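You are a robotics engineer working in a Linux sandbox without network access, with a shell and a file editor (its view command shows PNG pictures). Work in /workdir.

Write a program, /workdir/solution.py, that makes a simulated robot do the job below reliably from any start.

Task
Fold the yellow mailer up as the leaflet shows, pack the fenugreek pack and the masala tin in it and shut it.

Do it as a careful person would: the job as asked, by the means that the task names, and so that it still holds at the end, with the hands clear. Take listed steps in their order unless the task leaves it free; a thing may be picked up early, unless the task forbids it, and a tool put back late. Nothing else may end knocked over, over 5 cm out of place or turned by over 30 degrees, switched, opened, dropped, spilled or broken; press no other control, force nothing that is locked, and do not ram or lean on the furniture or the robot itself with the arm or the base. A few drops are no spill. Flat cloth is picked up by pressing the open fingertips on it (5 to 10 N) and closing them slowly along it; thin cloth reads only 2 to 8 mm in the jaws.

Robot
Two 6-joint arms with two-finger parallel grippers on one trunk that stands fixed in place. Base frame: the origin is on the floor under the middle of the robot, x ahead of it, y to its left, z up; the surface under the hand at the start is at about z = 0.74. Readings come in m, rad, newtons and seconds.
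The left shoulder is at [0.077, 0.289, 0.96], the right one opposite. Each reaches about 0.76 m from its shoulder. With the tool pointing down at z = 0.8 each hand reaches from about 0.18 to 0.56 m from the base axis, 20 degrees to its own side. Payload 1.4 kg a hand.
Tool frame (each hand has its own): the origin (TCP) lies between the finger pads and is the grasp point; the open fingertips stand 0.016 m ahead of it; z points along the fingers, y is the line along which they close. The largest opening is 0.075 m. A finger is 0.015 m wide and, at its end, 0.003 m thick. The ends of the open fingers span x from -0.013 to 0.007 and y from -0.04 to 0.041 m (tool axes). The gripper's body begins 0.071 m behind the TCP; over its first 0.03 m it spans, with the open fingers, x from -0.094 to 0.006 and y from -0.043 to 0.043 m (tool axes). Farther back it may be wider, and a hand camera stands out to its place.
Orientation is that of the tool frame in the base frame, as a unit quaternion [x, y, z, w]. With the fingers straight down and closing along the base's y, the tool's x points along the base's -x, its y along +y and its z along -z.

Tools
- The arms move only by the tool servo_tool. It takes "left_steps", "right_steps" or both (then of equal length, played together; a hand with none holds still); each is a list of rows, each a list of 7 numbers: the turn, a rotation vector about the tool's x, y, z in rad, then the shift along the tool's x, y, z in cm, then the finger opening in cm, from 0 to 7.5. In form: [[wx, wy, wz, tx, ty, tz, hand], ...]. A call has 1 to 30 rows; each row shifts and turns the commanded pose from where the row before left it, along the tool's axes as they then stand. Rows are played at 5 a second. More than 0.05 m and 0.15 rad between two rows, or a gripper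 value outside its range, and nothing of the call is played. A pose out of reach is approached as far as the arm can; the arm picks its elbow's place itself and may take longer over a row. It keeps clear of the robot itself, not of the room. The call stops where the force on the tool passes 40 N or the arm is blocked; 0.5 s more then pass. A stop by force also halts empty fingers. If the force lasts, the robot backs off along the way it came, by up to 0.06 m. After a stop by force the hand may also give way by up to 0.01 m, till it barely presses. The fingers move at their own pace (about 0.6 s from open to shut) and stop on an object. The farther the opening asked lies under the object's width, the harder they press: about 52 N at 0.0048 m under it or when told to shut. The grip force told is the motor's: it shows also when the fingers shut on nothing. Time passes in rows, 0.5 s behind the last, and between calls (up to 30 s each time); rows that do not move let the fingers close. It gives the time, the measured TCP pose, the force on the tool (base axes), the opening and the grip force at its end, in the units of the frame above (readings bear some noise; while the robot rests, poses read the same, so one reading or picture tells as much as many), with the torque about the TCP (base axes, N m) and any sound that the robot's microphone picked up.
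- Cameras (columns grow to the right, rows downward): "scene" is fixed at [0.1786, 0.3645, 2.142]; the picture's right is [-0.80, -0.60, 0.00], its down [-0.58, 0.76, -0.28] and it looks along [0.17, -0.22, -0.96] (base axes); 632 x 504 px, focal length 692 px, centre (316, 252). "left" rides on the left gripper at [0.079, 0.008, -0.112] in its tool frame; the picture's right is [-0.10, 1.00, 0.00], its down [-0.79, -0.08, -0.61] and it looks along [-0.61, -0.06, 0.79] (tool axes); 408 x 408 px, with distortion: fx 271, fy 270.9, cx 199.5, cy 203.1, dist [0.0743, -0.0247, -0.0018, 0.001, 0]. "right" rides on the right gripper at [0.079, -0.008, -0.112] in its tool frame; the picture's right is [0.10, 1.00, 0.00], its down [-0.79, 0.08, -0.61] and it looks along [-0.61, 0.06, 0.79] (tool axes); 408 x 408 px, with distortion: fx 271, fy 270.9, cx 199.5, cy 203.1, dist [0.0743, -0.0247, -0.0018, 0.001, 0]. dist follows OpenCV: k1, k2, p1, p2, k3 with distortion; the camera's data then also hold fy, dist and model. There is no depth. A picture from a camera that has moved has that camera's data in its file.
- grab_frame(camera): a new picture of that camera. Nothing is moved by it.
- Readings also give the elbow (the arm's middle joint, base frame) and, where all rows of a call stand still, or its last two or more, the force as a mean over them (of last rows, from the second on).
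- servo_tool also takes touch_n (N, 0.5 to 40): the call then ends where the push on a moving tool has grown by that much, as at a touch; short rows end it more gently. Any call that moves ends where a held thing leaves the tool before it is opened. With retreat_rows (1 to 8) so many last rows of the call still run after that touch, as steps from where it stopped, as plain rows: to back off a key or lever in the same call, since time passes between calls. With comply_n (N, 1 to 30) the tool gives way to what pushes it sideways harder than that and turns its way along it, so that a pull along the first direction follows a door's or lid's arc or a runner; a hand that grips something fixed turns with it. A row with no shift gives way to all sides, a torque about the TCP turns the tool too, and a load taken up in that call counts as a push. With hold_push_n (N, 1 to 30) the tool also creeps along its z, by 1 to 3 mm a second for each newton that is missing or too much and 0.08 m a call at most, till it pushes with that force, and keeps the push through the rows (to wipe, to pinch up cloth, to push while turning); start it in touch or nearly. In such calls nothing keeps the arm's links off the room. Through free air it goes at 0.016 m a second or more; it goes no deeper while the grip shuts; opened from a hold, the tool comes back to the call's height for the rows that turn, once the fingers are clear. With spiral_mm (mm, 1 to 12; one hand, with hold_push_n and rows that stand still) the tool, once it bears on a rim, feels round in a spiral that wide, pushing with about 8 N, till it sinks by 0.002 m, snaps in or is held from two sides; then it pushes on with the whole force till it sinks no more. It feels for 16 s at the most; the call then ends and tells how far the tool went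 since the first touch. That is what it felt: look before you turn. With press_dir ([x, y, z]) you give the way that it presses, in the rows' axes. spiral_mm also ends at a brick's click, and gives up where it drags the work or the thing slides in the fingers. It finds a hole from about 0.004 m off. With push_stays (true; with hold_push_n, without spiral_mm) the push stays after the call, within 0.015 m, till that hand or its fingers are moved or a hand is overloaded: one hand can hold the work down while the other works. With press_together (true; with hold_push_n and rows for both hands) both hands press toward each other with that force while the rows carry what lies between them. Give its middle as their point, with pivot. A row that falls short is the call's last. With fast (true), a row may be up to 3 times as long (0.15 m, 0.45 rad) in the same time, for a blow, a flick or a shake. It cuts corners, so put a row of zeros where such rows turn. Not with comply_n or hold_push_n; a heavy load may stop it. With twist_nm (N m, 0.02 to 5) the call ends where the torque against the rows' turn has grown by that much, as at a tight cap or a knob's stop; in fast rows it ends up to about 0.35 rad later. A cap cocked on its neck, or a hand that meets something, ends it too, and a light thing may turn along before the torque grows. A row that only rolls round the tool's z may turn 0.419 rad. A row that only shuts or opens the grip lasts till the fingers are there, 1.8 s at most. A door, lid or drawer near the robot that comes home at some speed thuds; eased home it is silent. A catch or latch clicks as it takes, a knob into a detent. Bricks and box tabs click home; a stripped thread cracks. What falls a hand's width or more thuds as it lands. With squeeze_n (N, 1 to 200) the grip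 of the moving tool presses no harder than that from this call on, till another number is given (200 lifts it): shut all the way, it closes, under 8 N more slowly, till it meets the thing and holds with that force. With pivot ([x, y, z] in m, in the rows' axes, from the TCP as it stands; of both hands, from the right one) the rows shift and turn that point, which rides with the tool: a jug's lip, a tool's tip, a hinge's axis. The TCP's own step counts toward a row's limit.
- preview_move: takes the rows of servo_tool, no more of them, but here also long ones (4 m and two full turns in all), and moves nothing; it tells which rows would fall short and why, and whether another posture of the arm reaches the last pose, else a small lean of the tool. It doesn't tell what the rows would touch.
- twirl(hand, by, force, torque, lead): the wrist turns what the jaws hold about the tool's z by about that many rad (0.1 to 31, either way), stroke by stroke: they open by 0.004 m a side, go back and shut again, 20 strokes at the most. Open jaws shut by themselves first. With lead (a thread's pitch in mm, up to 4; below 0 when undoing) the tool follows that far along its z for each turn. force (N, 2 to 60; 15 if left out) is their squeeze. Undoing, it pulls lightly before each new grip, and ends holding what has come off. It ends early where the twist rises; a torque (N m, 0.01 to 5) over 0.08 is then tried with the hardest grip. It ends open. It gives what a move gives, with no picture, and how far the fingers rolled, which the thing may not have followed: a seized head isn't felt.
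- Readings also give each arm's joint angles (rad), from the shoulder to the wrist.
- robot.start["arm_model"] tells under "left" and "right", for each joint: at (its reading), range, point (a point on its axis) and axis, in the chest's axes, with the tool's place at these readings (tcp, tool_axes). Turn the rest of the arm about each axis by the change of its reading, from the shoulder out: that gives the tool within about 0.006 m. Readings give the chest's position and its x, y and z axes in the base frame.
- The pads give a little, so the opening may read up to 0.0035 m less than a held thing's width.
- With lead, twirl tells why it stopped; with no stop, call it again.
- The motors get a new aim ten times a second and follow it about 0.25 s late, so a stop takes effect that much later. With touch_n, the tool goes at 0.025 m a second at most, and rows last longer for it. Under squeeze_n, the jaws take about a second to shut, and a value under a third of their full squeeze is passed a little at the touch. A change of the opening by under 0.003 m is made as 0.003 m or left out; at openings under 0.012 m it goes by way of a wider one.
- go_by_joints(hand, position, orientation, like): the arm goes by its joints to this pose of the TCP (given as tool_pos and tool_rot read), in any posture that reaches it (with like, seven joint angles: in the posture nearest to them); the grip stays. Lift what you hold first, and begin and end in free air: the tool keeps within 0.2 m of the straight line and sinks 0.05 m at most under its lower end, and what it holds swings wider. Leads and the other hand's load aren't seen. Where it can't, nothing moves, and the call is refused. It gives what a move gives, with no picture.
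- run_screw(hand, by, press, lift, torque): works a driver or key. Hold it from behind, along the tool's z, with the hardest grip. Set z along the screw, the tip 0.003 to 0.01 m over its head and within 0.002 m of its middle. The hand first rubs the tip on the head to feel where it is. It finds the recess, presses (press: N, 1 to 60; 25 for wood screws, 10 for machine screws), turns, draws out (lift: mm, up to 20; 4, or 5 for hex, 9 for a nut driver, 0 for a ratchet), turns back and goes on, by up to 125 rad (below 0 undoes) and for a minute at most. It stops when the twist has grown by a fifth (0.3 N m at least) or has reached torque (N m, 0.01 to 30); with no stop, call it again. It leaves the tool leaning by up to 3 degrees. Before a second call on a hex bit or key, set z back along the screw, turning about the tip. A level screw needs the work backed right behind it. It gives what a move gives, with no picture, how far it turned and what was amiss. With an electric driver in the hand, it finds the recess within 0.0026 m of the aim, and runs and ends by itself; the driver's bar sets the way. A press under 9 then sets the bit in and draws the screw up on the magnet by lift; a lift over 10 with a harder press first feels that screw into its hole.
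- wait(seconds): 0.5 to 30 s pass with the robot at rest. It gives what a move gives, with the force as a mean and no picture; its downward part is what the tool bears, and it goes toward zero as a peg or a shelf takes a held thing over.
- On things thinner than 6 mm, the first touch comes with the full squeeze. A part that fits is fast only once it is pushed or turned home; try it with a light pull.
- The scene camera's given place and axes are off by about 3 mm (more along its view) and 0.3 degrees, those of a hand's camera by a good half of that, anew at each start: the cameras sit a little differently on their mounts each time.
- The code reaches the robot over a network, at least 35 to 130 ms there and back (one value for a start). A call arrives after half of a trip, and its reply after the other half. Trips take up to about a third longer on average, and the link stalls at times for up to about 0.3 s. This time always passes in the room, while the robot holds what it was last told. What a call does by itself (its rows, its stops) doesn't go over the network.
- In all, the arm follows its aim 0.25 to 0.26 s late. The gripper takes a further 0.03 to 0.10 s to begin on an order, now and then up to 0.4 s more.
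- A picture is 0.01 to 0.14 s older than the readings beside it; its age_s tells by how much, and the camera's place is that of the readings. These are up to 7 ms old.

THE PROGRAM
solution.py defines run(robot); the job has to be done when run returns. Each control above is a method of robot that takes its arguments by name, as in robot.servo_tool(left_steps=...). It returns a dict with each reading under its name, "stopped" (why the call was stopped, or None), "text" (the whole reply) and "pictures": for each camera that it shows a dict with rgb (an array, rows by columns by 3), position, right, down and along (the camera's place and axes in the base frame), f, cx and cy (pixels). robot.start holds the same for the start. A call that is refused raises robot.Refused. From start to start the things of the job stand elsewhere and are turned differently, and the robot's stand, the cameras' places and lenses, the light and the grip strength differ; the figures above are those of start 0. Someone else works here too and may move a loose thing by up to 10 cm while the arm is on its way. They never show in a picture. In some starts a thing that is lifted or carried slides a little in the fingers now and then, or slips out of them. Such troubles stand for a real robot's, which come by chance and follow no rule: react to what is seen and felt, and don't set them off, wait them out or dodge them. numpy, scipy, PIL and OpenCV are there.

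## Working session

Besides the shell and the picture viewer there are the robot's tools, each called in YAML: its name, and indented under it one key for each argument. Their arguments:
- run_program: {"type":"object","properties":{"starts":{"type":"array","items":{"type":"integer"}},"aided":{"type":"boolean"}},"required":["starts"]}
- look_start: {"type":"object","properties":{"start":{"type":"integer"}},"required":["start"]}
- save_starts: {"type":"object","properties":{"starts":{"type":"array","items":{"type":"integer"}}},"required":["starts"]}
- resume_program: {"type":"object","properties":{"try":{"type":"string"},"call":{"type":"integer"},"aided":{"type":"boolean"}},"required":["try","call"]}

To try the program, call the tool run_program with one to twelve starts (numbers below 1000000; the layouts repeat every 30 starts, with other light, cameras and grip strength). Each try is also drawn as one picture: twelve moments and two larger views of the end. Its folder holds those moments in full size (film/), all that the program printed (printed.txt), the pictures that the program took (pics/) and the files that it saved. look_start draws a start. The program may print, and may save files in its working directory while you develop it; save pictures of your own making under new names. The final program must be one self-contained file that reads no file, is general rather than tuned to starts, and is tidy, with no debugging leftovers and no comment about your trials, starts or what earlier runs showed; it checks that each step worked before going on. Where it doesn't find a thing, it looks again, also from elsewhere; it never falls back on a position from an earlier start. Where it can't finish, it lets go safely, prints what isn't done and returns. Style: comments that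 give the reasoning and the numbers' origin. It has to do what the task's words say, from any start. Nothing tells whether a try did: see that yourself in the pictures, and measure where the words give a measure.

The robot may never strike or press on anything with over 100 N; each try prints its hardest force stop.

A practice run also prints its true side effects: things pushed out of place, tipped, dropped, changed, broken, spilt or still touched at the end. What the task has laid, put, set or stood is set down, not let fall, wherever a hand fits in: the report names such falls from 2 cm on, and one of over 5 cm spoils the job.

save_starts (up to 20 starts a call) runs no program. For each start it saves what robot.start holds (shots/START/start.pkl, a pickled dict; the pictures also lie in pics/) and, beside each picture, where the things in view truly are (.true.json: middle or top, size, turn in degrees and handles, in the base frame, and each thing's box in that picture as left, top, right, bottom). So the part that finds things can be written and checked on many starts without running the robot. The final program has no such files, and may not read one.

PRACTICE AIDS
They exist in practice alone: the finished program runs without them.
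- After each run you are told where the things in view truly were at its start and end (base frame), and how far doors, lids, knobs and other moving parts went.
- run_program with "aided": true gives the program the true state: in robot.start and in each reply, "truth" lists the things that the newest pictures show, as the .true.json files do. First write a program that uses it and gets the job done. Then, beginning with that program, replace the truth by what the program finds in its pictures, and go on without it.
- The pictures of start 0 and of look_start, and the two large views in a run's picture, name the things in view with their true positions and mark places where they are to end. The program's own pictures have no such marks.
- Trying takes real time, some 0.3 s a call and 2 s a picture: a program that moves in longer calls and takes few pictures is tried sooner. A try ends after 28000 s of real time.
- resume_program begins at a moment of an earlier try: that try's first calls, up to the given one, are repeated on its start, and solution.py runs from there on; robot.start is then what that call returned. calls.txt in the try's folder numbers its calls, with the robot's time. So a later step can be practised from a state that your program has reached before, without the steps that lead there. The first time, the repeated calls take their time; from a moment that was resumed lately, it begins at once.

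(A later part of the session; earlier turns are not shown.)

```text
truly, parts that move: yellow mailer front wall turns from 90 (shut) to 0 (open) degrees: -0 at the start, -0 to 140.1 on the way, 87.3 at the end; yellow mailer right front ear turns from 90 (shut) to 0 (open) degrees: -0 at the start, -7.9 to 137.9 on the way, 89.5 at the end; yellow mailer right outer wall turns from 90 (shut) to 0 (open) degrees: -0 at the start, -0.1 to 90.4 on the way, 89.6 at the end; yellow mailer back wall turns from 90 (shut) to 0 (open) degrees: -0 at the start, -0 to 147.5 on the way, 88.1 at the end; yellow mailer left front ear turns from 90 (shut) to 0 (open) degrees: -0 at the start, -7.9 to 134.9 on the way, 84.9 at the end; yellow mailer right wall top turns from 90 (shut) to 0 (open) degrees: 0 at the start, -0.3 to 98.7 on the way, 82.5 at the end; yellow mailer left outer wall turns from 90 (shut) to 0 (open) degrees: -0 at the start, -0 to 90.4 on the way, 51.3 at the end; yellow mailer right back ear turns from 90 (shut) to 0 (open) degrees: -0 at the start, -25.9 to 140.6 on the way, 89.5 at the end

start 38: the program ran to its end; ended at 1000 s after 471 calls; force stops 0; side effects: none; picture: runs/092_start38/film.png
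truly, at the start (base frame, m): yellow mailer middle [0.437, 0.282, 0.741], turned -67.0 degrees; fenugreek pack middle [0.509, -0.112, 0.758], turned -37.0 degrees; yellow mailer inside top [0.44, 0.283, 0.743], turned -67.0 degrees; masala tin middle [0.452, -0.186, 0.758], turned -37.0 degrees; yellow mailer front wall middle [0.351, 0.246, 0.741], turned to 0.0 degrees (shut 90.0, open 0.0); yellow mailer left front ear middle [0.303, 0.364, 0.741], turned to -0.0 degrees (shut 90.0, open 0.0); yellow mailer left outer wall middle [0.385, 0.406, 0.741], turned to 0.0 degrees (shut 90.0, open 0.0); yellow mailer right front ear middle [0.401, 0.129, 0.741], turned to -0.0 degrees (shut 90.0, open 0.0); yellow mailer left wall top middle [0.371, 0.438, 0.741], turned to 0.0 degrees (shut 90.0, open 0.0); yellow mailer left inner wall middle [0.358, 0.47, 0.741], turned to 0.0 degrees (shut 90.0, open 0.0); yellow mailer right outer wall middle [0.489, 0.157, 0.741], turned to 0.0 degrees (shut 90.0, open 0.0); yellow mailer back wall middle [0.523, 0.318, 0.741], turned to -0.0 degrees (shut 90.0, open 0.0); yellow mailer left back ear middle [0.472, 0.435, 0.741], turned to 0.0 degrees (shut 90.0, open 0.0); yellow mailer right wall top middle [0.502, 0.125, 0.741], turned to 0.0 degrees (shut 90.0, open 0.0); yellow t-shirt middle [0.633, -0.39, 0.772], its own corners (two of the hem, then the upper outer ends) [[0.554, -0.395, 0.741], [0.626, -0.387, 0.741], [0.682, -0.489, 0.741], [0.578, -0.313, 0.741]], the middle of its top edge [0.717, -0.413, 0.745], 21% lying open; yellow mailer right inner wall middle [0.515, 0.093, 0.741], turned to 0.0 degrees (shut 90.0, open 0.0)
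truly, at the end (base frame, m): yellow mailer middle [0.418, 0.04, 0.741], turned -135.0 degrees; fenugreek pack middle [0.509, -0.112, 0.758], turned -37.0 degrees; yellow mailer inside top [0.421, 0.037, 0.743], turned -135.0 degrees; masala tin middle [0.452, -0.186, 0.758], turned -37.0 degrees; yellow mailer right lid wing middle [0.381, -0.086, 0.865], turned to 1.2 degrees (shut 90.0, open 0.0); yellow mailer left front ear middle [0.464, 0.135, 0.771], turned to 89.6 degrees (shut 90.0, open 0.0); yellow mailer left wall top middle [0.488, 0.111, 0.804], turned to 93.6 degrees (shut 90.0, open 0.0); bamboo board middle [0.48, -0.149, 0.744], turned -37.0 degrees; yellow mailer front wall middle [0.374, 0.083, 0.773], turned to 90.5 degrees (shut 90.0, open 0.0); yellow mailer left outer wall middle [0.491, 0.114, 0.773], turned to 89.6 degrees (shut 90.0, open 0.0); yellow mailer left inner wall middle [0.486, 0.109, 0.773], turned to 85.7 degrees (shut 90.0, open 0.0); yellow mailer left lid wing middle [0.544, 0.077, 0.865], turned to -1.4 degrees (shut 90.0, open 0.0); yellow mailer tuck flap middle [0.463, -0.005, 0.952], turned to 0.2 degrees (shut 90.0, open 0.0); yellow mailer lid middle [0.462, -0.004, 0.864], turned to -0.3 degrees (shut 90.0, open 0.0); yellow mailer right wall top middle [0.347, -0.031, 0.805], turned to 90.2 degrees (shut 90.0, open 0.0); yellow mailer right outer wall middle [0.345, -0.033, 0.773], turned to 89.6 degrees (shut 90.0, open 0.0)
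truly, parts that move: yellow mailer front wall turns from 90 (shut) to 0 (open) degrees: 0 at the start, 0 to 140 on the way, 90.5 at the end; yellow mailer left front ear turns from 90 (shut) to 0 (open) degrees: -0 at the start, -7.7 to 137.9 on the way, 89.6 at the end; yellow mailer left outer wall turns from 90 (shut) to 0 (open) degrees: 0 at the start, 0 to 90.4 on the way, 89.6 at the end; yellow mailer right front ear turns from 90 (shut) to 0 (open) degrees: -0 at the start, -7.7 to 135.1 on the way, 89.5 at the end; yellow mailer left wall top turns from 90 (shut) to 0 (open) degrees: 0 at the start, -0.1 to 98.3 on the way, 93.6 at the end; yellow mailer left inner wall turns from 90 (shut) to 0 (open) degrees: 0 at the start, -0.1 to 107.7 on the way, 85.7 at the end; yellow mailer right outer wall turns from 90 (shut) to 0 (open) degrees: 0 at the start, -5.3 to 90.4 on the way, 89.6 at the end; yellow mailer back wall turns from 90 (shut) to 0 (open) degrees: -0 at the start, -0 to 147.8 on the way, 89.6 at the end

start 39: the program ran to its end; ended at 413 s after 168 calls; force stops 0; side effects: none; picture: runs/092_start39/film.png
truly, at the start (base frame, m): yellow mailer middle [0.345, 0.129, 0.741], turned -127.0 degrees; fenugreek pack middle [0.378, -0.214, 0.758], turned 109.0 degrees; yellow mailer inside top [0.348, 0.127, 0.743], turned -127.0 degrees; masala tin middle [0.467, -0.184, 0.758], turned 109.0 degrees; yellow t-shirt middle [0.533, -0.491, 0.772], its own corners (two of the hem, then the upper outer ends) [[0.454, -0.495, 0.741], [0.526, -0.487, 0.741], [0.582, -0.589, 0.741], [0.478, -0.414, 0.741]], the middle of its top edge [0.617, -0.514, 0.745], 21% lying open; yellow mailer right front ear middle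 [0.196, 0.082, 0.741], turned to -0.0 degrees (shut 90.0, open 0.0); yellow mailer front wall middle [0.271, 0.185, 0.741], turned to 0.0 degrees (shut 90.0, open 0.0); yellow mailer right outer wall middle [0.264, 0.021, 0.741], turned to 0.0 degrees (shut 90.0, open 0.0); yellow mailer right wall top middle [0.244, -0.007, 0.741], turned to 0.0 degrees (shut 90.0, open 0.0); yellow mailer right inner wall middle [0.223, -0.035, 0.741], turned to 0.0 degrees (shut 90.0, open 0.0); yellow mailer right back ear middle [0.343, -0.028, 0.741], turned to 0.0 degrees (shut 90.0, open 0.0); yellow mailer back wall middle [0.42, 0.073, 0.741], turned to -0.0 degrees (shut 90.0, open 0.0); yellow mailer left front ear middle [0.348, 0.286, 0.741], turned to -0.0 degrees (shut 90.0, open 0.0); yellow mailer left outer wall middle [0.426, 0.237, 0.741], turned to 0.0 degrees (shut 90.0, open 0.0); yellow mailer left wall top middle [0.447, 0.265, 0.741], turned to 0.0 degrees (shut 90.0, open 0.0); yellow mailer left back ear middle [0.495, 0.176, 0.741], turned to 0.0 degrees (shut 90.0, open 0.0)
truly, at the end (base frame, m): yellow mailer middle [0.358, 0.237, 0.742], turned -106.0 degrees; fenugreek pack middle [0.378, -0.214, 0.758], turned 109.0 degrees; yellow mailer inside top [0.362, 0.236, 0.743], turned -106.0 degrees; masala tin middle [0.467, -0.184, 0.758], turned 109.0 degrees; yellow mailer left front ear middle [0.328, 0.378, 0.771], turned to -1.1 degrees (shut 90.0, open 0.0); yellow mailer right lid wing middle [0.495, 0.078, 0.791], turned to 0.8 degrees (shut 90.0, open 0.0); bamboo board middle [0.423, -0.199, 0.744], turned 109.0 degrees; yellow mailer right back ear middle [0.409, 0.09, 0.753], turned to -0.8 degrees (shut 90.0, open 0.0); yellow mailer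 right inner wall middle [0.302, 0.04, 0.742], turned to -0.1 degrees (shut 90.0, open 0.0); yellow mailer left outer wall middle [0.396, 0.367, 0.742], turned to 0.0 degrees (shut 90.0, open 0.0); yellow mailer front wall middle [0.293, 0.256, 0.772], turned to 77.6 degrees (shut 90.0, open 0.0); yellow mailer left wall top middle [0.405, 0.4, 0.742], turned to -0.2 degrees (shut 90.0, open 0.0); yellow mailer left inner wall middle [0.415, 0.433, 0.742], turned to 0.2 degrees (shut 90.0, open 0.0); yellow mailer right wall top middle [0.312, 0.073, 0.742], turned to -0.1 degrees (shut 90.0, open 0.0); yellow mailer right outer wall middle [0.321, 0.107, 0.742], turned to 0.1 degrees (shut 90.0, open 0.0); yellow mailer left back ear middle [0.479, 0.335, 0.754], turned to 1.0 degrees (shut 90.0, open 0.0)
truly, parts that move: yellow mailer right front ear turns from 90 (shut) to 0 (open) degrees: -0 at the start, -6.2 to -0 on the way, -1.1 at the end; yellow mailer front wall turns from 90 (shut) to 0 (open) degrees: 0 at the start, 0 to 138.9 on the way, 77.6 at the end; yellow mailer right outer wall turns from 90 (shut) to 0 (open) degrees: 0 at the start, 0 to 0.1 on the way, 0.1 at the end; yellow mailer right wall top turns from 90 (shut) to 0 (open) degrees: 0 at the start, -0.1 to 0 on the way, -0.1 at the end; yellow mailer right inner wall turns from 90 (shut) to 0 (open) degrees: 0 at the start, -0.1 to 0 on the way, -0.1 at the end; yellow mailer right back ear turns from 90 (shut) to 0 (open) degrees: 0 at the start, -0.8 to 0 on the way, -0.8 at the end; yellow mailer back wall turns from 90 (shut) to 0 (open) degrees: -0 at the start, -0 to 62.9 on the way, 23.8 at the end; yellow mailer left front ear turns from 90 (shut) to 0 (open) degrees: -0 at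 the start, -6.2 to 1.9 on the way, -1.1 at the end

start 40: the program ran to its end; ended at 1223 s after 587 calls; force stops 1, the hardest at 40 N; side effects: none; picture: runs/092_start40/film.png
truly, at the start (base frame, m): yellow mailer middle [0.498, 0.186, 0.741], turned -65.0 degrees; fenugreek pack middle [0.527, -0.17, 0.758], turned -81.0 degrees; yellow mailer inside top [0.501, 0.188, 0.743], turned -65.0 degrees; masala tin middle [0.434, -0.185, 0.758], turned -81.0 degrees; yellow mailer left inner wall middle [0.411, 0.371, 0.741], turned to 0.0 degrees (shut 90.0, open 0.0); yellow mailer left wall top middle [0.426, 0.34, 0.741], turned to 0.0 degrees (shut 90.0, open 0.0); yellow mailer left outer wall middle [0.44, 0.309, 0.741], turned to 0.0 degrees (shut 90.0, open 0.0); yellow mailer left front ear middle [0.361, 0.263, 0.741], turned to -0.0 degrees (shut 90.0, open 0.0); yellow mailer left back ear middle [0.527, 0.341, 0.741], turned to 0.0 degrees (shut 90.0, open 0.0); yellow t-shirt middle [0.683, -0.441, 0.772], its own corners (two of the hem, then the upper outer ends) [[0.604, -0.445, 0.741], [0.676, -0.437, 0.741], [0.732, -0.539, 0.741], [0.628, -0.364, 0.741]], the middle of its top edge [0.767, -0.464, 0.745], 21% lying open; bamboo board middle [0.48, -0.177, 0.744], turned -81.0 degrees; yellow mailer left lid wing middle [0.617, 0.37, 0.741], turned to 0.0 degrees (shut 90.0, open 0.0)
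truly, at the end (base frame, m): yellow mailer middle [0.379, 0.16, 0.741], turned -110.0 degrees; fenugreek pack middle [0.527, -0.177, 0.758], turned -82.0 degrees; yellow mailer inside top [0.383, 0.158, 0.743], turned -110.0 degrees; masala tin middle [0.434, -0.191, 0.758], turned -82.0 degrees; yellow mailer right lid wing middle [0.401, 0.029, 0.865], turned to 1.1 degrees (shut 90.0, open 0.0); yellow mailer left inner wall middle [0.421, 0.274, 0.812], turned to 68.6 degrees (shut 90.0, open 0.0); yellow mailer right wall top middle [0.344, 0.066, 0.804], turned to 92.9 degrees (shut 90.0, open 0.0); yellow mailer left lid wing middle [0.482, 0.245, 0.865], turned to -1.4 degrees (shut 90.0, open 0.0); yellow mailer left wall top middle [0.43, 0.297, 0.792], turned to 29.2 degrees (shut 90.0, open 0.0); yellow mailer left front ear middle [0.381, 0.268, 0.773], turned to 84.2 degrees (shut 90.0, open 0.0); yellow mailer right front ear middle [0.311, 0.078, 0.773], turned to 89.5 degrees (shut 90.0, open 0.0); yellow mailer tuck flap middle [0.445, 0.135, 0.952], turned to 0.4 degrees (shut 90.0, open 0.0); yellow mailer right outer wall middle [0.343, 0.063, 0.773], turned to 89.6 degrees (shut 90.0, open 0.0); yellow mailer right inner wall middle [0.345, 0.069, 0.773], turned to 86.5 degrees (shut 90.0, open 0.0); yellow mailer left outer wall middle [0.422, 0.277, 0.765], turned to 47.9 degrees (shut 90.0, open 0.0); yellow mailer front wall middle [0.32, 0.182, 0.773], turned to 87.3 degrees (shut 90.0, open 0.0)
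truly, parts that move: yellow mailer left inner wall turns from 90 (shut) to 0 (open) degrees: 0 at the start, -0.9 to 119.6 on the way, 68.6 at the end; yellow mailer left wall top turns from 90 (shut) to 0 (open) degrees: 0 at the start, -1.2 to 94.2 on the way, 29.2 at the end; yellow mailer left outer wall turns from 90 (shut) to 0 (open) degrees: 0 at the start, -0.1 to 90.9 on the way, 47.9 at the end; yellow mailer left front ear turns from 90 (shut) to 0 (open) degrees: -0 at the start, -8.8 to 139.4 on the way, 84.2 at the end; yellow mailer left back ear turns from 90 (shut) to 0 (open) degrees: 0 at the start, -23 to 138.6 on the way, 84.9 at the end; yellow mailer left lid wing turns from 90 (shut) to 0 (open) degrees: 0 at the start, -9.8 to 1.1 on the way, -1.4 at the end; yellow mailer front wall turns from 90 (shut) to 0 (open) degrees: 0 at the start, 0 to 140.5 on the way, 87.3 at the end; yellow mailer back wall turns from 90 (shut) to 0 (open) degrees: -0 at the start, -0.9 to 146.4 on the way, 88 at the end

start 41: the program ran to its end; ended at 1229 s after 589 calls; force stops 0; side effects: none; picture: runs/092_start41/film.png
truly, at the start (base frame, m): yellow mailer middle [0.335, 0.116, 0.741], turned -74.0 degrees; fenugreek pack middle [0.569, -0.305, 0.758], turned -50.0 degrees; yellow mailer inside top [0.339, 0.117, 0.743], turned -74.0 degrees; masala tin middle [0.497, -0.365, 0.758], turned -50.0 degrees; yellow mailer front wall middle [0.246, 0.09, 0.741], turned to 0.0 degrees (shut 90.0, open 0.0); yellow mailer right front ear middle [0.282, -0.032, 0.741], turned to -0.0 degrees (shut 90.0, open 0.0); yellow mailer right outer wall middle [0.372, -0.014, 0.741], turned to 0.0 degrees (shut 90.0, open 0.0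); yellow mailer right wall top middle [0.382, -0.047, 0.741], turned to 0.0 degrees (shut 90.0, open 0.0); yellow mailer left front ear middle [0.211, 0.213, 0.741], turned to -0.0 degrees (shut 90.0, open 0.0); yellow mailer back wall middle [0.424, 0.142, 0.741], turned to -0.0 degrees (shut 90.0, open 0.0); yellow mailer right inner wall middle [0.391, -0.08, 0.741], turned to 0.0 degrees (shut 90.0, open 0.0); yellow mailer right back ear middle [0.458, 0.019, 0.741], turned to 0.0 degrees (shut 90.0, open 0.0); yellow mailer left outer wall middle [0.297, 0.246, 0.741], turned to 0.0 degrees (shut 90.0, open 0.0); yellow mailer left wall top middle [0.288, 0.279, 0.741], turned to 0.0 degrees (shut 90.0, open 0.0); yellow mailer left back ear middle [0.388, 0.264, 0.741], turned to 0.0 degrees (shut 90.0, open 0.0); yellow mailer left inner wall middle [0.278, 0.312, 0.741], turned to 0.0 degrees (shut 90.0, open 0.0)
truly, at the end (base frame, m): yellow mailer middle [0.421, 0.115, 0.741], turned -136.0 degrees; yellow mailer right wall top middle [0.349, 0.045, 0.804], turned to 93.3 degrees (shut 90.0, open 0.0); yellow mailer back wall middle [0.463, 0.071, 0.773], turned to 91.1 degrees (shut 90.0, open 0.0); yellow mailer right lid wing middle [0.355, 0.051, 0.779], turned to 91.7 degrees (shut 90.0, open 0.0); yellow mailer right outer wall middle [0.346, 0.043, 0.773], turned to 89.6 degrees (shut 90.0, open 0.0); yellow mailer right inner wall middle [0.351, 0.048, 0.773], turned to 86.0 degrees (shut 90.0, open 0.0); yellow mailer lid middle [0.421, 0.114, 0.802], turned to 91.1 degrees (shut 90.0, open 0.0); yellow mailer left wall top middle [0.493, 0.184, 0.805], turned to 89.5 degrees (shut 90.0, open 0.0); yellow mailer tuck flap middle [0.38, 0.157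, 0.772], turned to 88.5 degrees (shut 90.0, open 0.0); yellow mailer front wall middle [0.378, 0.159, 0.773], turned to 89.2 degrees (shut 90.0, open 0.0); yellow mailer left lid wing middle [0.487, 0.179, 0.779], turned to 89.1 degrees (shut 90.0, open 0.0); yellow mailer left inner wall middle [0.49, 0.182, 0.774], turned to 89.8 degrees (shut 90.0, open 0.0); bamboo board middle [0.533, -0.335, 0.744], turned -50.0 degrees; yellow mailer left outer wall middle [0.495, 0.187, 0.773], turned to 89.6 degrees (shut 90.0, open 0.0); mailer leaflet middle [0.805, 0.069, 0.873], turned -98.0 degrees
truly, parts that move: yellow mailer front wall turns from 90 (shut) to 0 (open) degrees: 0 at the start, 0 to 139.3 on the way, 89.2 at the end; yellow mailer right front ear turns from 90 (shut) to 0 (open) degrees: -0 at the start, -6.7 to 131.9 on the way, 89.5 at the end; yellow mailer right outer wall turns from 90 (shut) to 0 (open) degrees: 0 at the start, -5 to 90.4 on the way, 89.6 at the end; yellow mailer right wall top turns from 90 (shut) to 0 (open) degrees: 0 at the start, 0 to 98.6 on the way, 93.3 at the end; yellow mailer left front ear turns from 90 (shut) to 0 (open) degrees: -0 at the start, -6.7 to 140.1 on the way, 89.5 at the end; yellow mailer back wall turns from 90 (shut) to 0 (open) degrees: -0 at the start, -0 to 147 on the way, 91.1 at the end; yellow mailer right inner wall turns from 90 (shut) to 0 (open) degrees: 0 at the start, 0 to 107 on the way, 86 at the end; yellow mailer right back ear turns from 90 (shut) to 0 (open) degrees: 0 at the start, -24.3 to 138.7 on the way, 89.5 at the end
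```

```bash
cd /workdir; for s in 30 31 39 36; do echo "#### $s"; grep -E "^--|TROUBLE|CRASH|==|drag|route|Error" runs/092_start$s/out.txt | cut -c1-150 | tail -24; done
```

```text
#### 30
-- front wall not lifted 0
-- raise_front 120 24
76 == t=136 [368.1 263.7 -56.5] q81 tilt23 
-- front wall not up 0
-- raise_front 140
92 == t=176 [358.1 264.6 -55.5] q77  
-- lid not lifted 0
-- lift_lid 136
drag [358.1 264.6 -55.5] [ 380.  200. -115.]
105 == t=216 [ 380.   201.  -114.6] q83 tilt24 
121 == t=251 [ 378.7  201.6 -114.7] q79  
-- lid not lifted 1
-- lift_lid 136
137 == t=289 [ 378.3  201.4 -114.7] q79  
-- lid not lifted 2
-- lift_lid 136
153 == t=326 [ 379.6  200.6 -114.7] q83 tilt24 B=24 
-- lid not lifted 3
-- lift_lid 136
169 == t=365 [ 378.1  201.1 -114.9] q79  
-- lid not lifted 4
-- lift_lid 136
185 == t=403 [ 378.   201.  -114.9] q79  
TROUBLE lid not lifted
#### 31
57 == t=106 [380.6 201.4 -94.9] q72 tilt1 
71 == t=136 [374.9 200.8 -94. ] q75  
-- lid not lifted 0
-- lift_lid 136
drag [374.9 200.8 -94. ] [ 380.  240. -115.]
86 == t=182 [ 379.   239.9 -115.4] q87 tilt24 
102 == t=221 [ 378.2  240.6 -115.4] q69  
-- lid not lifted 1
-- lift_lid 136
118 == t=262 [ 370.2  238.6 -111.4] q96 tilt23 B=23 
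-- lid not lifted 2
-- lift_lid 136
134 == t=302 [ 369.8  239.2 -111.6] q81 tilt1 
-- lid not lifted 3
-- lift_lid 136
drag [ 369.8  239.2 -111.6] [ 380.  240. -115.]
148 == t=336 [ 365.2  251.7 -118.1] q91 tilt23 
drag [ 365.2  251.7 -118.1] [ 380.  240. -115.]
162 == t=376 [ 382.   239.7 -114.7] q89 tilt25 
178 == t=415 [ 381.1  240.5 -114.7] q72  
-- lid not lifted 4
-- lift_lid 136
194 == t=456 [ 381.   240.3 -114.7] q71  
TROUBLE lid not lifted
#### 39
48 == t=103 [ 343.8  132.1 -130.8] q76  
-- front wall not up 0
-- raise_front 140
drag [ 343.8  132.1 -130.8] [ 380.   80. -125.]
60 == t=124 [ 380.8   83.4 -125.5] q75  
75 == t=164 [ 381.2   80.  -124.8] q77  
-- lid not lifted 0
-- lift_lid 136
drag [ 381.2   80.  -124.8] [ 360.  240. -105.]
88 == t=204 [ 359.4  237.2 -105.9] q86 tilt5 
104 == t=242 [ 358.8  236.3 -105.9] q77  
-- lid not lifted 1
-- lift_lid 136
120 == t=285 [ 358.8  236.2 -105.9] q76  
-- lid not lifted 2
-- lift_lid 136
136 == t=327 [ 358.7  235.9 -105.9] q76  
-- lid not lifted 3
-- lift_lid 136
152 == t=370 [ 358.7  235.8 -105.9] q78  
-- lid not lifted 4
-- lift_lid 136
168 == t=412 [ 358.6  235.6 -105.9] q77  
TROUBLE lid not lifted
#### 36
drag [ 457.4  125.8 -121.7] [ 420.  240. -115.]
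59 == t=139 [ 408.9  248.  -118.7] q85 tilt24 
76 == t=180 [ 413.3  245.8 -121.1] q93 BW=76 
-- back wall not up 0
91 == t=212 [ 389.4  263.2 -130.1] q90  
-- back wall not up 1
107 == t=242 [ 385.8  265.9 -131.6] q90  
-- left front ear not in 0
123 == t=284 [ 385.8  266.2 -131.5] q91  
-- left front ear not in 1
140 == t=328 [ 385.8  266.1 -131.5] q92  
-- left front ear not in 2
156 == t=366 [ 385.7  266.1 -131.5] q91  
-- left back ear not in 0
drag [ 385.7  266.1 -131.5] [380. 160. -95.]
167 == t=392 [379.9 162.3 -94.6] q93  
182 == t=431 [379.  162.9 -94.2] q93  
-- left front ear not in 3
197 == t=466 [379.2 163.3 -94.2] q91  
-- right front ear not in 0
212 == t=507 [379.2 163.3 -94.2] q92  
-- right back ear not in 0
227 == t=545 [379.2 163.3 -94.2] q92  
TROUBLE left front ear not in
```

```bash
cd /workdir; cat src/b_ways.py
```

```text
# ---------------------------------------------------------------- ways of using a hand on the box
class Trouble(Exception):
    """A step went wrong in a way that looking again and retrying may mend."""


class Slip(Trouble):
    """The robot has felt something leave the jaws."""


class Ways:
    """Alternatives for one hand.  Each is a few key poses in the floor's frame, one for each stage; a stage is
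    (angles of the creases, jaw opening, panels that the fingers may touch)."""

    def __init__(self, options, stages, press=0):
        self.stages, self.press, self.barred = stages, press, {}
        poses = np.array([o[0] for o in options]).reshape(max(len(options), 1), -1, 4, 4)
        room = np.min(moved(poses, CORNERS)[..., 2], axis=(1, 2), initial=99) - 6
        clouds = [cloud(stage[0]) for stage in stages]
        for i, (points, (_, opening, touching)) in enumerate(zip(clouds, stages) if options else ()):
            live = np.flatnonzero(room > 1)
            raised = points[:, 2] > 2
            free = ~np.isin(DOT_PANEL[raised], [INDEX[name] for name in touching])
            for part in np.array_split(live, len(live) // 100 + 1):
                local = moved(inverse(poses[part, i % poses.shape[1]]), points[raised]).astype(np.float32)
                gap = np.minimum(body_gap(local).min(-1, initial=99) - 3,
                                 finger_gap(local[:, free], opening).min(-1, initial=99))
                room[part] = np.minimum(room[part], gap - HALF)
        keep = np.flatnonzero(room[:len(options)] > 1)
        if not len(keep):
            raise Trouble('the card leaves no room for the hand')
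        self.poses, self.room = poses[keep], room[keep]
        self.merit = np.minimum(self.room, 12) / 12 - np.array([options[i][1] for i in keep])
        self.details = [options[i][2] for i in keep]
        self.trees = [cKDTree(points) for points in (clouds if poses.shape[1] > 1 else [np.vstack(clouds)])]

    def reach(self, hand, box, spare, some=slice(None)):
        """Scores and joint angles of the ways with the box there, and which of them this arm can follow."""
        poses = box @ self.poses[some]
        q, margin = hand.roughly(poses)
        margin = np.minimum(margin, 0.08 + (trunk_gap(poses) - 5 - self.press * 0.7) / 120).min(-1, initial=9)
        score = self.merit[some] + np.minimum(margin, 0.35) / 0.35
        if self.press:
            score -= np.maximum(softness(hand.side, q[:, 0]) * 16 - 8, 0) / 10
        if self.barred:
            margin = margin - 9 * self.barred[hand.side][some]
        return score, q, np.flatnonzero((margin > spare) & (abs(np.diff(q, axis=1)).max((1, 2), initial=0) < 1.7))

    def unhindered(self, box, ground, some):
        return ground.above(moved(box @ self.poses[some], HULL)).min((1, 2), initial=99) > 3

    def hope(self, hand, box, ground):
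        """A quick guess at the best score, from a sample of the ways."""
        some = np.argsort(-self.merit)[::len(self.merit) // 100 + 1]
        score, _, good = self.reach(hand, box, 0.13, some)
        return score[good[self.unhindered(box, ground, some[good])]].max(initial=-9)

    def ranked(self, hand, box, ground, spare, most=100):
        """(score, index, joints) of the ways that this arm can follow with its links clear of the card, best first."""
        side = hand.side
        score, q, good = self.reach(hand, box, spare)
        if self.press:
            tips = moved(box @ self.poses[good, 0], TIP + np.outer((-1, 1), Y) * self.stages[0][1] / 2)
            good = good[tips[..., 0].min(-1) > ground.edge + 12]
        good = good[np.argsort(-score[good])[:most]]
        aimed = forward(side, q[good] - levers(side, q[good], TIP)[..., 2] * self.press / STIFFNESS)[0]
        good = good[self.unhindered(box, ground, good) & (trunk_gap(aimed).min(-1) > 12)]
        links = moved(inverse(box), bones(forward(side, q[good])[1])[..., 8:, :])
        gap = np.min([tree.query(links[:, i], distance_upper_bound=LINK + 20)[0].min(-1)
                      for i, tree in enumerate(self.trees)], 0) - LINK
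        score[good] -= 0.9 * (np.maximum(20 - gap, 0) / 20) ** 2
        return [(score[i], i, q[i]) for i in sorted(good[gap > 0], key=lambda i: -score[i])]


def pointing(along, across, tip):
    """Tool pose with the fingers along one direction, closing along another, the fingertip at a point."""
    return frame(np.array([np.cross(across, along), across, along]).T, tip) @ shift(-TIP)


def upright(heading, aside, ahead, tip=(0, 0, 0)):
    """Fingers down with the camera toward heading, then the wrist leaned toward +v (ahead) and +u (aside)."""
    lean = spin(Y, np.radians(aside)) @ spin(X, np.radians(-ahead))
    return pointing(lean @ -Z, lean @ (sin(heading), -cos(heading), 0), tip)


LEANS = [(a, b) for a in (-45, -30, -15, 0, 15, 30, 45) for b in (-40, -25, -10, 5, 20) if np.hypot(a, b) < 53]


def blend(a, b, part):
    return {name: a.get(name, 0) * (1 - part) + b.get(name, 0) * part for name in {*a, *b}}


def between(path, part):
    """The creases' angles some part of the way along a list of states."""
    i = min(int(part * (len(path) - 1)), len(path) - 2)
    return blend(path[i], path[i + 1], part * (len(path) - 1) - i)


class Bite:
    """Jaws from above across an ear of the back wall, to tilt it about the wall's crease.  The inner finger goes
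    into the cut between ear and side wall."""
    MIDDLE, SPAN = 31.4, 55.8

    def __init__(self, along, camera, lean):
        self.along, self.camera, self.lean = along, X * camera, lean

    def pose(self, tilt, height=1):
        up, out = Z * cos(tilt) - Y * sin(tilt), Y * cos(tilt) + Z * sin(tilt)
        along = -up * cos(self.lean) - self.camera * sin(self.lean)
        across = np.cross(along, self.camera * cos(self.lean) - up * sin(self.lean))
        return pointing(along, across, (self.along, 61.5, height) + out * self.MIDDLE)


def bite_ways(angles, tilt):
    touching = ('back wall', 'lid', 'left back ear', 'right back ear', 'left wing', 'right wing')
    bites = [Bite(along, camera, lean) for along in (-118, 118) for camera in (1, -1) for lean in (12, 18, 25, 33)]
    options = [([bite.pose(angle) for angle in (0, tilt / 2, tilt)], abs(bite.lean - 16) / 80, bite) for bite in bites]
    return Ways(options, [(angles, 75, touching)] + [({**angles, 'back wall': angle}, Bite.SPAN, touching) for angle in (tilt / 2, tilt)], 20)


def grasps(name, depth):
    """Tool poses on the flat blank that pinch a panel about depth deep, across any stretch of its free edge."""
    for angle in range(0, 360, 15):
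        along = np.array([cos(angle), sin(angle), 0])
        for point, normal in zip(*rim(OUTLINE[name], 16)):
            tip = point + along * depth
            before = point - np.outer((3, 12, 25), along)
            if normal @ along < -0.7 and outside(name, tip) < -12 and abs(tip[0]) < 68 and \
                    all((outside(other, before) > 1).all() for other in NAMES):
                for across in (Z, -Z):
                    yield pointing(along, across, tip), 0.5 * (1 + normal @ along)


def pinch_ways(name, path, entry=None, leave=3, depth=22):
    """Pinch a panel and carry it through a list of states.  With entry, the open jaws come in as they would for that
    state, and shutting them bends the panel there from the first state."""
    i = INDEX[name]
    start = entry or path[0]
    parts = np.linspace(0, 1, 5)
    states = [between([start] + path[1:], part) for part in parts]
    frames = np.array([folded(state)[i] for state in states])
    first = folded(path[0])[i]
    options = []
    for grasp, cost in grasps(name, depth):
        near = frames[0] @ grasp
        near[:3, 3] += moved(first @ grasp, TIP - 10 * Z) - moved(near, TIP - 10 * Z)
        poses = [near @ shift(-(depth + 18) * Z), near, *(frames @ grasp)]
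        options.append((poses, cost, grasp))
    return Ways(options, [(path[0], 44, ())] * 2 + [(state, 3, [name]) for state in states[:-1]] + [(states[-1], leave, [name])])


def pins(spots, opening=0):
    return lambda path: hold_ways(path, spots, opening)


def hold_ways(path, spots, opening=0):
    """One hand presses the blank on the table, at one of these (u, v, cost).  About one fingertip the blank can pivot;
    open jaws, which may lean only about the line of their tips, hold it twice as well."""
    if opening:
        poses = [(upright(heading, 0, 0) @ turn(Y, lean, TIP), abs(lean) / 150) for heading in range(0, 360, 15) for lean in range(-48, 49, 8)]
    else:
        poses = [(upright(heading, *lean), np.hypot(*lean) / 150) for heading in range(0, 360, 30) for lean in LEANS]
    options = [([shift((u, v, HALF)) @ pose], cost + more, None) for u, v, cost in spots for pose, more in poses
               if abs(v) + abs(pose[1, 1]) * opening / 2 < 52 or not opening]
    touching = ['floor'] + [side + part for side in SIDES for part in WALL_PARTS]
    return Ways(options, [(between(path, part), opening, touching) for part in np.linspace(1, 0, 11)], 16)


def grip_ways(path, upright_at=87):
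    """One hand holds the box by its front wall, which it keeps upright."""
    first, *rest = [{**state, 'front wall': upright_at} for state in path]
    return pinch_ways('front wall', [path[0], *rest], first, leave=30)


FINGER_EDGES = np.array([(x, y, z) for z in np.arange(16, -40, -2.)
                         for x in (np.interp(z, FINGER[:, 0], FINGER[:, 1]), FINGER_BACK)
                         for y in (0, np.interp(z, FINGER[:, 0], FINGER[:, 2]))])
SHUT_EDGES = np.vstack([FINGER_EDGES, FINGER_EDGES * (1, -1, 1)])


def behind(name, panel, spot, hand, edges=SHUT_EDGES, face=1):
    """The hand, turned as given, with its fingertip at a spot of a panel and then drawn back till it only just
    touches the panel's underside (face -1: its upper side)."""
    pose = shift(moved(panel, flat(spot))) @ hand
    local = moved(inverse(panel) @ pose, edges)
    depth = np.where(outside(name, local) < 0, face * local[..., 2], 0).max(-1) + HALF
    return shift(-face * depth[..., None] * panel[:3, 2]) @ pose


def facing(path):
    """1 where a path folds the card further, -1 where it opens it or tips it on its back."""
    name = max(path[-1], key=lambda name: abs(path[-1][name] - path[0].get(name, 0)))
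    return -1 if name == 'floor' or path[-1][name] < path[0].get(name, 0) else 1


def pushing(path, spot, hand, sway, part):
    """Pose some part of the way through a push; the hand sways by (aside, ahead) degrees over the whole of it."""
    name, first, later = spot[0], np.array(spot[1]), np.array(spot[-1])
    hand = turn(Y, sway[0] * part) @ turn(X, -sway[1] * part) @ hand
    return behind(name, folded(between(path, part))[INDEX[name]], first + (later - first) * min(4 * part, 1), hand, face=facing(path))


def push_ways(path, spots, touching=(), sways=((0, 0),), leans=LEANS):
    """Shut fingers push the card through a list of states.  spots: a panel and the (u, v) where they bear at first,
    and later."""
    parts = np.linspace(0, 1, 7)
    states = [between(path, part) for part in parts]
    hands = np.array([upright(heading, *lean) for heading in range(0, 360, 30) for lean in leans])
    options = []
    for spot in spots:
        panels = np.array([folded(state)[INDEX[spot[0]]] for state in states]) @ frame(np.diag([1, facing(path), facing(path)]))
        for sway in sways:
            poses = np.stack([pushing(path, spot, hands, sway, part) for part in parts], 1)
            # Fingers that have to move along their own length towards the wrist would only slide off the edge.
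            slip = -(poses[..., :3, 2] * panels[:, :3, 2]).sum(-1).min(1)
            # Where the shaft bears on the panel's edge instead of the tip on its face, the push has other levers.
            aloof = -moved(inverse(panels) @ poses, TIP)[:, :3, 2].min(1)
            cost = (1 + poses[..., 2, 2].mean(1)) / 2 + np.maximum(slip - 0.3, 0) + np.maximum(aloof - 8, 0) / 12
            clear = shift(-10 * panels[0, :3, 2]) @ poses[:, :1]
            poses = np.concatenate([clear @ shift(-45 * Z), clear, poses], 1)
            good = (slip < 0.9) & (moved(poses, TIP)[..., 2].min(1) > 2)
            options += [(poses[i], cost[i] + np.hypot(*sway) / 300, (spot, hands[i], sway)) for i in np.flatnonzero(good)]
    names = {spot[0] for spot in spots}
    return Ways(options, [(path[0], 0, ()), (path[0], 0, names)] + [(state, 0, (*names, *touching)) for state in states])


class Roll:
    """The inner fingertip takes a side wall from the table up, over the top and down inside the box.  Pushed at its
    far end, the card gives at one crease after the other, from the floor outward, each time where the lever is
    longest.  On the way the jaws open, so that the outer finger backs the wall, and at the end they squeeze it."""
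    # Outer wall, wall top and inner wall (degrees); the fingertip's distance from the inner wall's crease; the hand's
    # lean; the outer finger's distance from the upright wall; the shift toward the front that keeps the hand off the
    # lid's wing.
    RAISE = [(8, 0, 0, 52, 48, 0, 0), (35, 3, 3, 48, 48, 0, 0), (65, 3, 3, 47, 48, 0, 0), (92, 5, 5, 46, 42, 0, 0)]
    OVER = [(40, 0, 0, 36, 44, 0, 20), (65, 3, 3, 36, 44, 0, 20), (91, 6, 5, 35, 40, 10, 20), (91, 22, 12, 33, 36, 22, 20),
            (91, 55, 14, 27, 28, 20, 20), (90, 75, 15, 22, 21, 14, 20), (90, 90, 16, 19, 16, 9, 20),
            (90, 90, 40, 28, 2, 3, 14), (90, 90, 66, 44, -13, 0, 4), (90, 76, 104, 44, -13, 0, 0), (90, 90, 90, 44, -2, 0, 0)]

    def __init__(self, keys, side, angles, along, heading, ahead):
        self.side, self.angles, self.heading, self.ahead = side, angles, heading, ahead
        self.names = [side + part for part in WALL_PARTS]
        now = [angles.get(name, 0) for name in self.names]
        self.flat = now[0] < 12
        self.keys = np.array(keys, float)
        if keys is self.OVER and now[1] + now[2] > 50:
            # A wall that has been rolled and has sprung back is taken between the open jaws from the start.
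            astride = [(0, 0, 0, 18, 30, 63 * cos(now[0]) + 20, 20), (91, 0, 0, 22, 22, 5, 20), keys[7]]
            self.keys[:8] = np.array([np.interp(range(8), (0, 3, 7), column) for column in np.transpose(astride)]).T
            self.keys[:4, 0] = np.linspace(now[0], 91, 4)
        self.keys[:, -1] = along - self.keys[:, -1]
        if self.flat:
            self.keys[0, -1] = -28
        else:
            # Creases that were bent before keep what they have, and the fingertip starts a little behind the card.
            self.keys[:, :3] = np.maximum(self.keys[:, :3], np.minimum(now, 90))
            self.keys[0, 0] = now[0] - 5

    def at(self, step):
        """Pose, opening, the inner wall's axes and state at a key, or between two."""
        *angles, reach, lean, spare, along = (np.interp(step, range(len(self.keys)), column) for column in self.keys.T)
        state, name, sign = {**self.angles, **dict(zip(self.names, angles))}, self.names[2], SIGN[self.side]
        panel, spot = folded(state)[INDEX[name]], (sign * (173 + reach), along)
        hand = upright(self.heading, sign * lean, self.ahead)
        tip = moved(panel, (*spot, -HALF))
        across = 104.7 + spare - sign * tip[0]
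        opening = np.clip(across / cos(lean) if lean > 0 else across * cos(lean) - (64.6 - tip[2]) * sin(lean), 0, 72)
        inner = np.array([1, -np.sign(hand[0, 1] * sign), 1])
        gap = Y * inner * opening / 2
        edges = FINGER_EDGES * inner + gap if opening else SHUT_EDGES
        return behind(name, panel, spot, hand @ shift(-gap), edges), opening, panel[:3, :3], state


def roll_ways(keys, side, angles):
    options, touching = [], [side + part for part in (*WALL_PARTS, ' front ear', ' back ear')]
    for along in (-24, -16, -8, 0, 12, 24):
        for heading in (-90,) if keys is Roll.OVER else range(0, 360, 30):
            for ahead in (-38, -31, -24, -15, -5, 5):
                roll = Roll(keys, side, angles, along, heading, ahead)
                stops = [roll.at(i) for i in range(len(keys))]
                outset = shift((22 * SIGN[side], 0, 0) * np.array(roll.flat)) @ stops[0][0] @ shift(-35 * Z)
                options.append(([outset] + [stop[0] for stop in stops], abs(along) / 80 + abs(ahead) / 150, roll))
    return Ways(options, [(angles, stops[0][1], touching)] + [(state, opening, touching) for _, opening, _, state in stops])


class Astride:
    """Open jaws astride the ridge between lid and flap.  Keys: the angles of lid and flap; the rear fingertip's
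    distance from the ridge and its gap to the lid; the same for the front fingertip and the flap."""

    def __init__(self, keys, angles, along, heading, aside):
        self.keys, self.angles, self.along, self.hand = np.array(keys, float), angles, along, upright(heading, aside, 0)

    def at(self, step):
        """Pose, opening, the flap's axes and state at a key, or between two."""
        lid, flap, back, off_lid, down, off_flap = (np.interp(step, range(len(self.keys)), column) for column in self.keys.T)
        state = {**self.angles, 'lid': lid, 'flap': flap}
        panels = folded(state)[[INDEX['lid'], INDEX['flap']]]
        rear, front = carried(panels, [0, 1], np.array([(self.along, 243 - back, -HALF - off_lid), (self.along, 243 + down, -HALF - off_flap)]))
        across = rear - front
        pose = shift((rear + front) / 2) @ frame(spin(X, np.arctan2(across[2], across[1]))) @ self.hand
        return pose, np.linalg.norm(across), panels[1, :3, :3], state


def astride_ways(keys, angles):
    options = []
    for along in (-30, 0, 30):
        for heading in (0, 180):
            for aside in (-30, -20, -10, 0, 10, 20, 30):
                way = Astride(keys, angles, along, heading, aside)
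                stops = [way.at(i) for i in range(len(keys))]
                options.append(([stops[0][0] @ shift(-25 * Z)] + [stop[0] for stop in stops], abs(along) / 80 + abs(aside) / 50, way))
    return Ways(options, [(angles, stops[0][1], ())] + [(state, opening, ('lid', 'flap', 'front wall')) for _, opening, _, state in stops])


def side_grip(size, lean, roll, flip):
    """Tool pose in an item's frame, whose origin is the middle of its underside: jaws across its width, with the
    lower fingertip 3 mm above the underside."""
    return upright(180 * flip, lean, roll, (0, 0, 3 + abs(sin(roll)) * size[1] / 2))


GRIPS = [(lean, flip) for lean in (-36, -24, -12, 0, 12, 24, 36) for flip in (0, 1)]


def place_ways(angles, size, rest):
    """Lower an item into the box on to this height, its length along the box's."""
    options = []
    for lean, flip in GRIPS:
        for v in (-8, 0):
            for yaw in (-8, 0, 8, 172, 180, 188):
                pose = shift((0, v, rest)) @ turn(Z, yaw) @ side_grip(size, lean, 0, flip)
                poses = [shift((82 - rest) * part * Z) @ pose for part in (1, 0.5, 0)]
                options.append((poses, abs(lean) / 90 + abs(sin(yaw)), GRIPS.index((lean, flip))))
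    return Ways(options, [(angles, size[1] + 8, ())] * 3)


CORE = np.array([(-44, 0, -130), (-44, 0, -80), (-22, 0, -30), (0, 0, 0), (30, 0, -120), (85, 0, -120.)])
GIRTH = np.r_[[52] * 15, [41] * 3, 48, 57, 47, 22, 22, 22]
APART = GIRTH[:, None] + GIRTH
APART[-len(CORE):, -len(CORE):] = -99
SKIN = np.vstack([BULK, finger_points(0), finger_points(60)])


def arms_gap(side, q, other_q):
    """Room between two arms, for all their postures.  The girths include the margin that the robot keeps."""
    pose, points = forward(side, q)
    other_pose, other_points = forward(other(side), other_q)
    mine = np.concatenate([bones(points), moved(pose, CORE)], -2)
    links = np.linalg.norm(mine[..., None, :] - np.vstack([bones(other_points), moved(other_pose, CORE)]), axis=-1) - APART
    local = moved(inverse(pose), moved(other_pose, SKIN))
    return np.minimum(links.min((-1, -2)), np.minimum(body_gap(local), finger_gap(local, 0)).min(-1) - 10)


def other(side):
    return LEFT if side == RIGHT else RIGHT


def choose(hands, box, ground, work, hold=None, spare=0.08):
    """Best (score, side, way of working, way of holding) with the box there, or None."""
    best = None
    for side in SIDES:
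        workers = work.ranked(hands[side], box, ground, spare)
        holders = hold.ranked(hands[other(side)], box, ground, spare) if hold and workers else []
        for score, i, q in workers[:8]:
            j = None
            if hold:
                if not holders:
                    break
                held = np.array([h[2][-1] for h in holders[:100]])
                gaps = np.min([arms_gap(other(side), held, at) for at in q], 0)
                total = np.array([h[0] for h in holders[:100]]) + np.minimum(gaps, 40) / 40 - 99 * (gaps < 13)
                score, j = score + total.max() - 3, holders[total.argmax()][1]
            if score > -50 and (best is None or score > best[0]):
                best = (score, side, i, j)
    return best
```

```bash
cd /workdir; for s in 30 39; do echo "#### $s"; awk '/lid not lifted 0/{p=1} p' runs/092_start$s/out.txt | cut -c1-150 | head -32; done; echo "### 36";  awk '/lid not lifted 0/{p=1} p' runs/092_start36/out.txt | cut -c1-150 | head -90
```

```text
#### 30
-- lid not lifted 0
-- lift_lid 136
drag [358.1 264.6 -55.5] [ 380.  200. -115.]
96 look l [ 2.3  1.3 -0.2] q52 of 163
100 l 32 -75 88 F -2 1 -2 w44 tilt13 B=13
101 l 32 -77 157 F -1 -1 -2 w44 tilt24 B=24
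105 == t=216 [ 380.   201.  -114.6] q83 tilt24 
plan 0.96 right room 18 [-190 -18 1 h-45 l-6,6] [130 195 42 h-51 l52,30]
107 l -191 -21 3 F -0 -1 2 w64 B=0
121 == t=251 [ 378.7  201.6 -114.7] q79  
-- lid not lifted 1
-- lift_lid 136
plan 0.91 right room 18 [-190 -18 1 h-45 l-6,6] [129 196 38 h-51 l52,30]
137 == t=289 [ 378.3  201.4 -114.7] q79  
-- lid not lifted 2
-- lift_lid 136
plan 0.88 right room 17 [-190 -18 1 h-45 l-6,6] [129 196 37 h-51 l52,30]
153 == t=326 [ 379.6  200.6 -114.7] q83 tilt24 B=24 
-- lid not lifted 3
-- lift_lid 136
plan 1.17 right room 18 [-190 -18 1 h-30 l-14,8] [130 196 40 h-51 l52,30]
155 l -190 -20 4 F -1 -0 3 w65 B=0
169 == t=365 [ 378.1  201.1 -114.9] q79  
-- lid not lifted 4
-- lift_lid 136
plan 0.87 right room 18 [-190 -18 1 h-45 l-6,6] [129 196 39 h-51 l52,30]
185 == t=403 [ 378.   201.  -114.9] q79  
TROUBLE lid not lifted
#### 39
-- lid not lifted 0
-- lift_lid 136
drag [ 381.2   80.  -124.8] [ 360.  240. -105.]
81 l -38 -155 41 F -0 3 1 w3 B(-115 -109 19) tilt2 FW=78
88 == t=204 [ 359.4  237.2 -105.9] q86 tilt5 
plan 0.72 right room 17 [-190 -18 2 h-30 l-21,12] [130 196 37 h-59 l58,20]
93 look r [-3.6  1.8  2.4] q57 of 67
104 == t=242 [ 358.8  236.3 -105.9] q77  
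-- lid not lifted 1
-- lift_lid 136
plan 0.84 right room 17 [-190 -18 2 h-15 l-23,6] [130 197 35 h-59 l58,20]
120 == t=285 [ 358.8  236.2 -105.9] q76  
-- lid not lifted 2
-- lift_lid 136
plan 0.83 right room 17 [-190 -18 2 h-15 l-23,6] [130 197 34 h-59 l58,20]
136 == t=327 [ 358.7  235.9 -105.9] q76  
-- lid not lifted 3
-- lift_lid 136
plan 0.84 right room 17 [-190 -18 2 h-15 l-23,6] [130 197 34 h-59 l58,20]
152 == t=370 [ 358.7  235.8 -105.9] q78  
-- lid not lifted 4
-- lift_lid 136
plan 0.84 right room 17 [-190 -18 2 h-15 l-23,6] [130 197 34 h-59 l58,20]
157 look r [ 1.2 -0.7  1.4] q57 of 70
168 == t=412 [ 358.6  235.6 -105.9] q77  
TROUBLE lid not lifted
### 36
-- lid not lifted 0
-- lift_lid 136
drag [ 457.4  125.8 -121.7] [ 420.  240. -115.]
49 look l [0. 0. 0.] NOFIT
53 l 59 -73 89 F 0 0 -1 w44 B(-3 -13 -4) tilt24 B=24 FW=76
59 == t=139 [ 408.9  248.  -118.7] q85 tilt24 
plan 0.47 right room 18 [-177 -8 2 h45 l-22,-22] [129 195 41 h-51 l52,30]
62 l -178 -7 6 F 1 -0 2 w65 B(0 5 -2) B=0 LFE=1
65 look r [-9.2  3.   2.9] q81 of 71
68 r 123 -40 87 F 2 3 3 w0 B(-1 4 -1) LFE=-0 RLW=13
69 r 123 -41 87 F 1 3 2 w0 B(-1 4 -1) RBE=-2 LBE=-2
70 r 158 145 135 F -2 1 -1 w0 B(-1 4 -1) RLW=2
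76 == t=180 [ 413.3  245.8 -121.1] q93 BW=76 
-- back wall not up 0
plan 0.24 right room 5 [-177 -8 2 h45 l-22,-22] [82 89 45 h-68 l38,30]
83 r 110 15 4 F 0 4 3 w0 B(1 -30 -9) BW=80 RBE=4
85 r 113 104 62 F -5 4 -1 w0 B(1 -30 -9) BW=76 RBE=1
91 == t=212 [ 389.4  263.2 -130.1] q90  
-- back wall not up 1
plan 0.15 right room 5 [-190 -18 2 h60 l-15,-27] [82 89 45 h-72 l30,30]
97 look r [0. 0. 0.] NOFIT
99 r 94 20 29 F 5 5 9 w0 B(0 -4 -2) BW=139 RBE=-5 LBE=-5
100 r 95 17 25 F 3 5 14 w0 B(0 -4 -2) BW=146 RBE=-21 LBE=-21
101 r 104 104 74 F -4 2 -1 w0 B(0 -4 -2) BW=84 RBE=-7 LBE=-7
107 == t=242 [ 385.8  265.9 -131.6] q90  
-- left front ear not in 0
plan 1.15 left room 12 [125 -20 2 h31 l15,5] [-142 -83 17 h-0 l-14,-25]
114 l -92 -41 30 F -7 2 -1 w0 LFE=118
116 l -135 -52 65 F -0 -0 -1 w0 LFE=69
123 == t=284 [ 385.8  266.2 -131.5] q91  
-- left front ear not in 1
plan 1.16 left room 17 [125 -20 2 h31 l15,5] [-128 -39 30 h-83 l-14,-25]
131 l -87 -44 28 F -4 2 -0 w0 tilt1 FW=72 LFE=126
133 l -133 -52 68 F -1 0 -2 w0 LFE=74
140 == t=328 [ 385.8  266.1 -131.5] q92  
-- left front ear not in 2
plan 1.18 left room 15 [125 -20 2 h31 l15,5] [-124 -43 31 h-83 l-14,-25]
147 l -92 -49 28 F -5 2 -2 w0 tilt1 FW=70 LFE=123
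149 l -131 -58 68 F 0 -0 -1 w0 LFE=74
156 == t=366 [ 385.7  266.1 -131.5] q91  
-- left back ear not in 0
drag [ 385.7  266.1 -131.5] [380. 160. -95.]
161 l -46 -69 39 F 3 -1 0 w3 B(-4 0 1) tilt1 FW=80 BW=81
167 == t=392 [379.9 162.3 -94.6] q93  
plan 0.65 left room 7 [80 -30 2 h31 l15,5] [-142 90 33 h-0 l-44,-10]
174 l -70 36 37 F -3 1 -1 w0 BW=71 LBE=139
176 l -148 21 76 F 2 -1 -1 w0 LBE=80
182 == t=431 [379.  162.9 -94.2] q93  
-- left front ear not in 3
plan 1.89 left room 12 [80 -30 2 h-90 l-0,-10] [-123 -43 26 h-87 l-15,-10]
189 l -92 -48 25 F -3 4 -1 w0 FW=74 LFE=121
191 l -127 -37 72 F 0 -0 -1 w0 LFE=74
197 == t=466 [379.2 163.3 -94.2] q91  
-- right front ear not in 0
plan 1.23 right room 17 [-40 -30 2 h-90 l-0,-10] [143 -88 15 h0 l44,-10]
204 r 80 -45 28 F 4 -1 2 w0 RFE=138
206 r 145 -41 64 F -2 1 -2 w0 RFE=80
212 == t=507 [379.2 163.3 -94.2] q92  
-- right back ear not in 0
plan 0.30 right room 6 [-40 -30 2 h-90 l-0,-10] [141 103 24 h-118 l44,-10]
219 r 71 46 42 F 4 -3 1 w0 BW=64 RBE=138
221 r 140 25 85 F -2 2 1 w0 RBE=80
227 == t=545 [379.2 163.3 -94.2] q92  
TROUBLE left front ear not in
```

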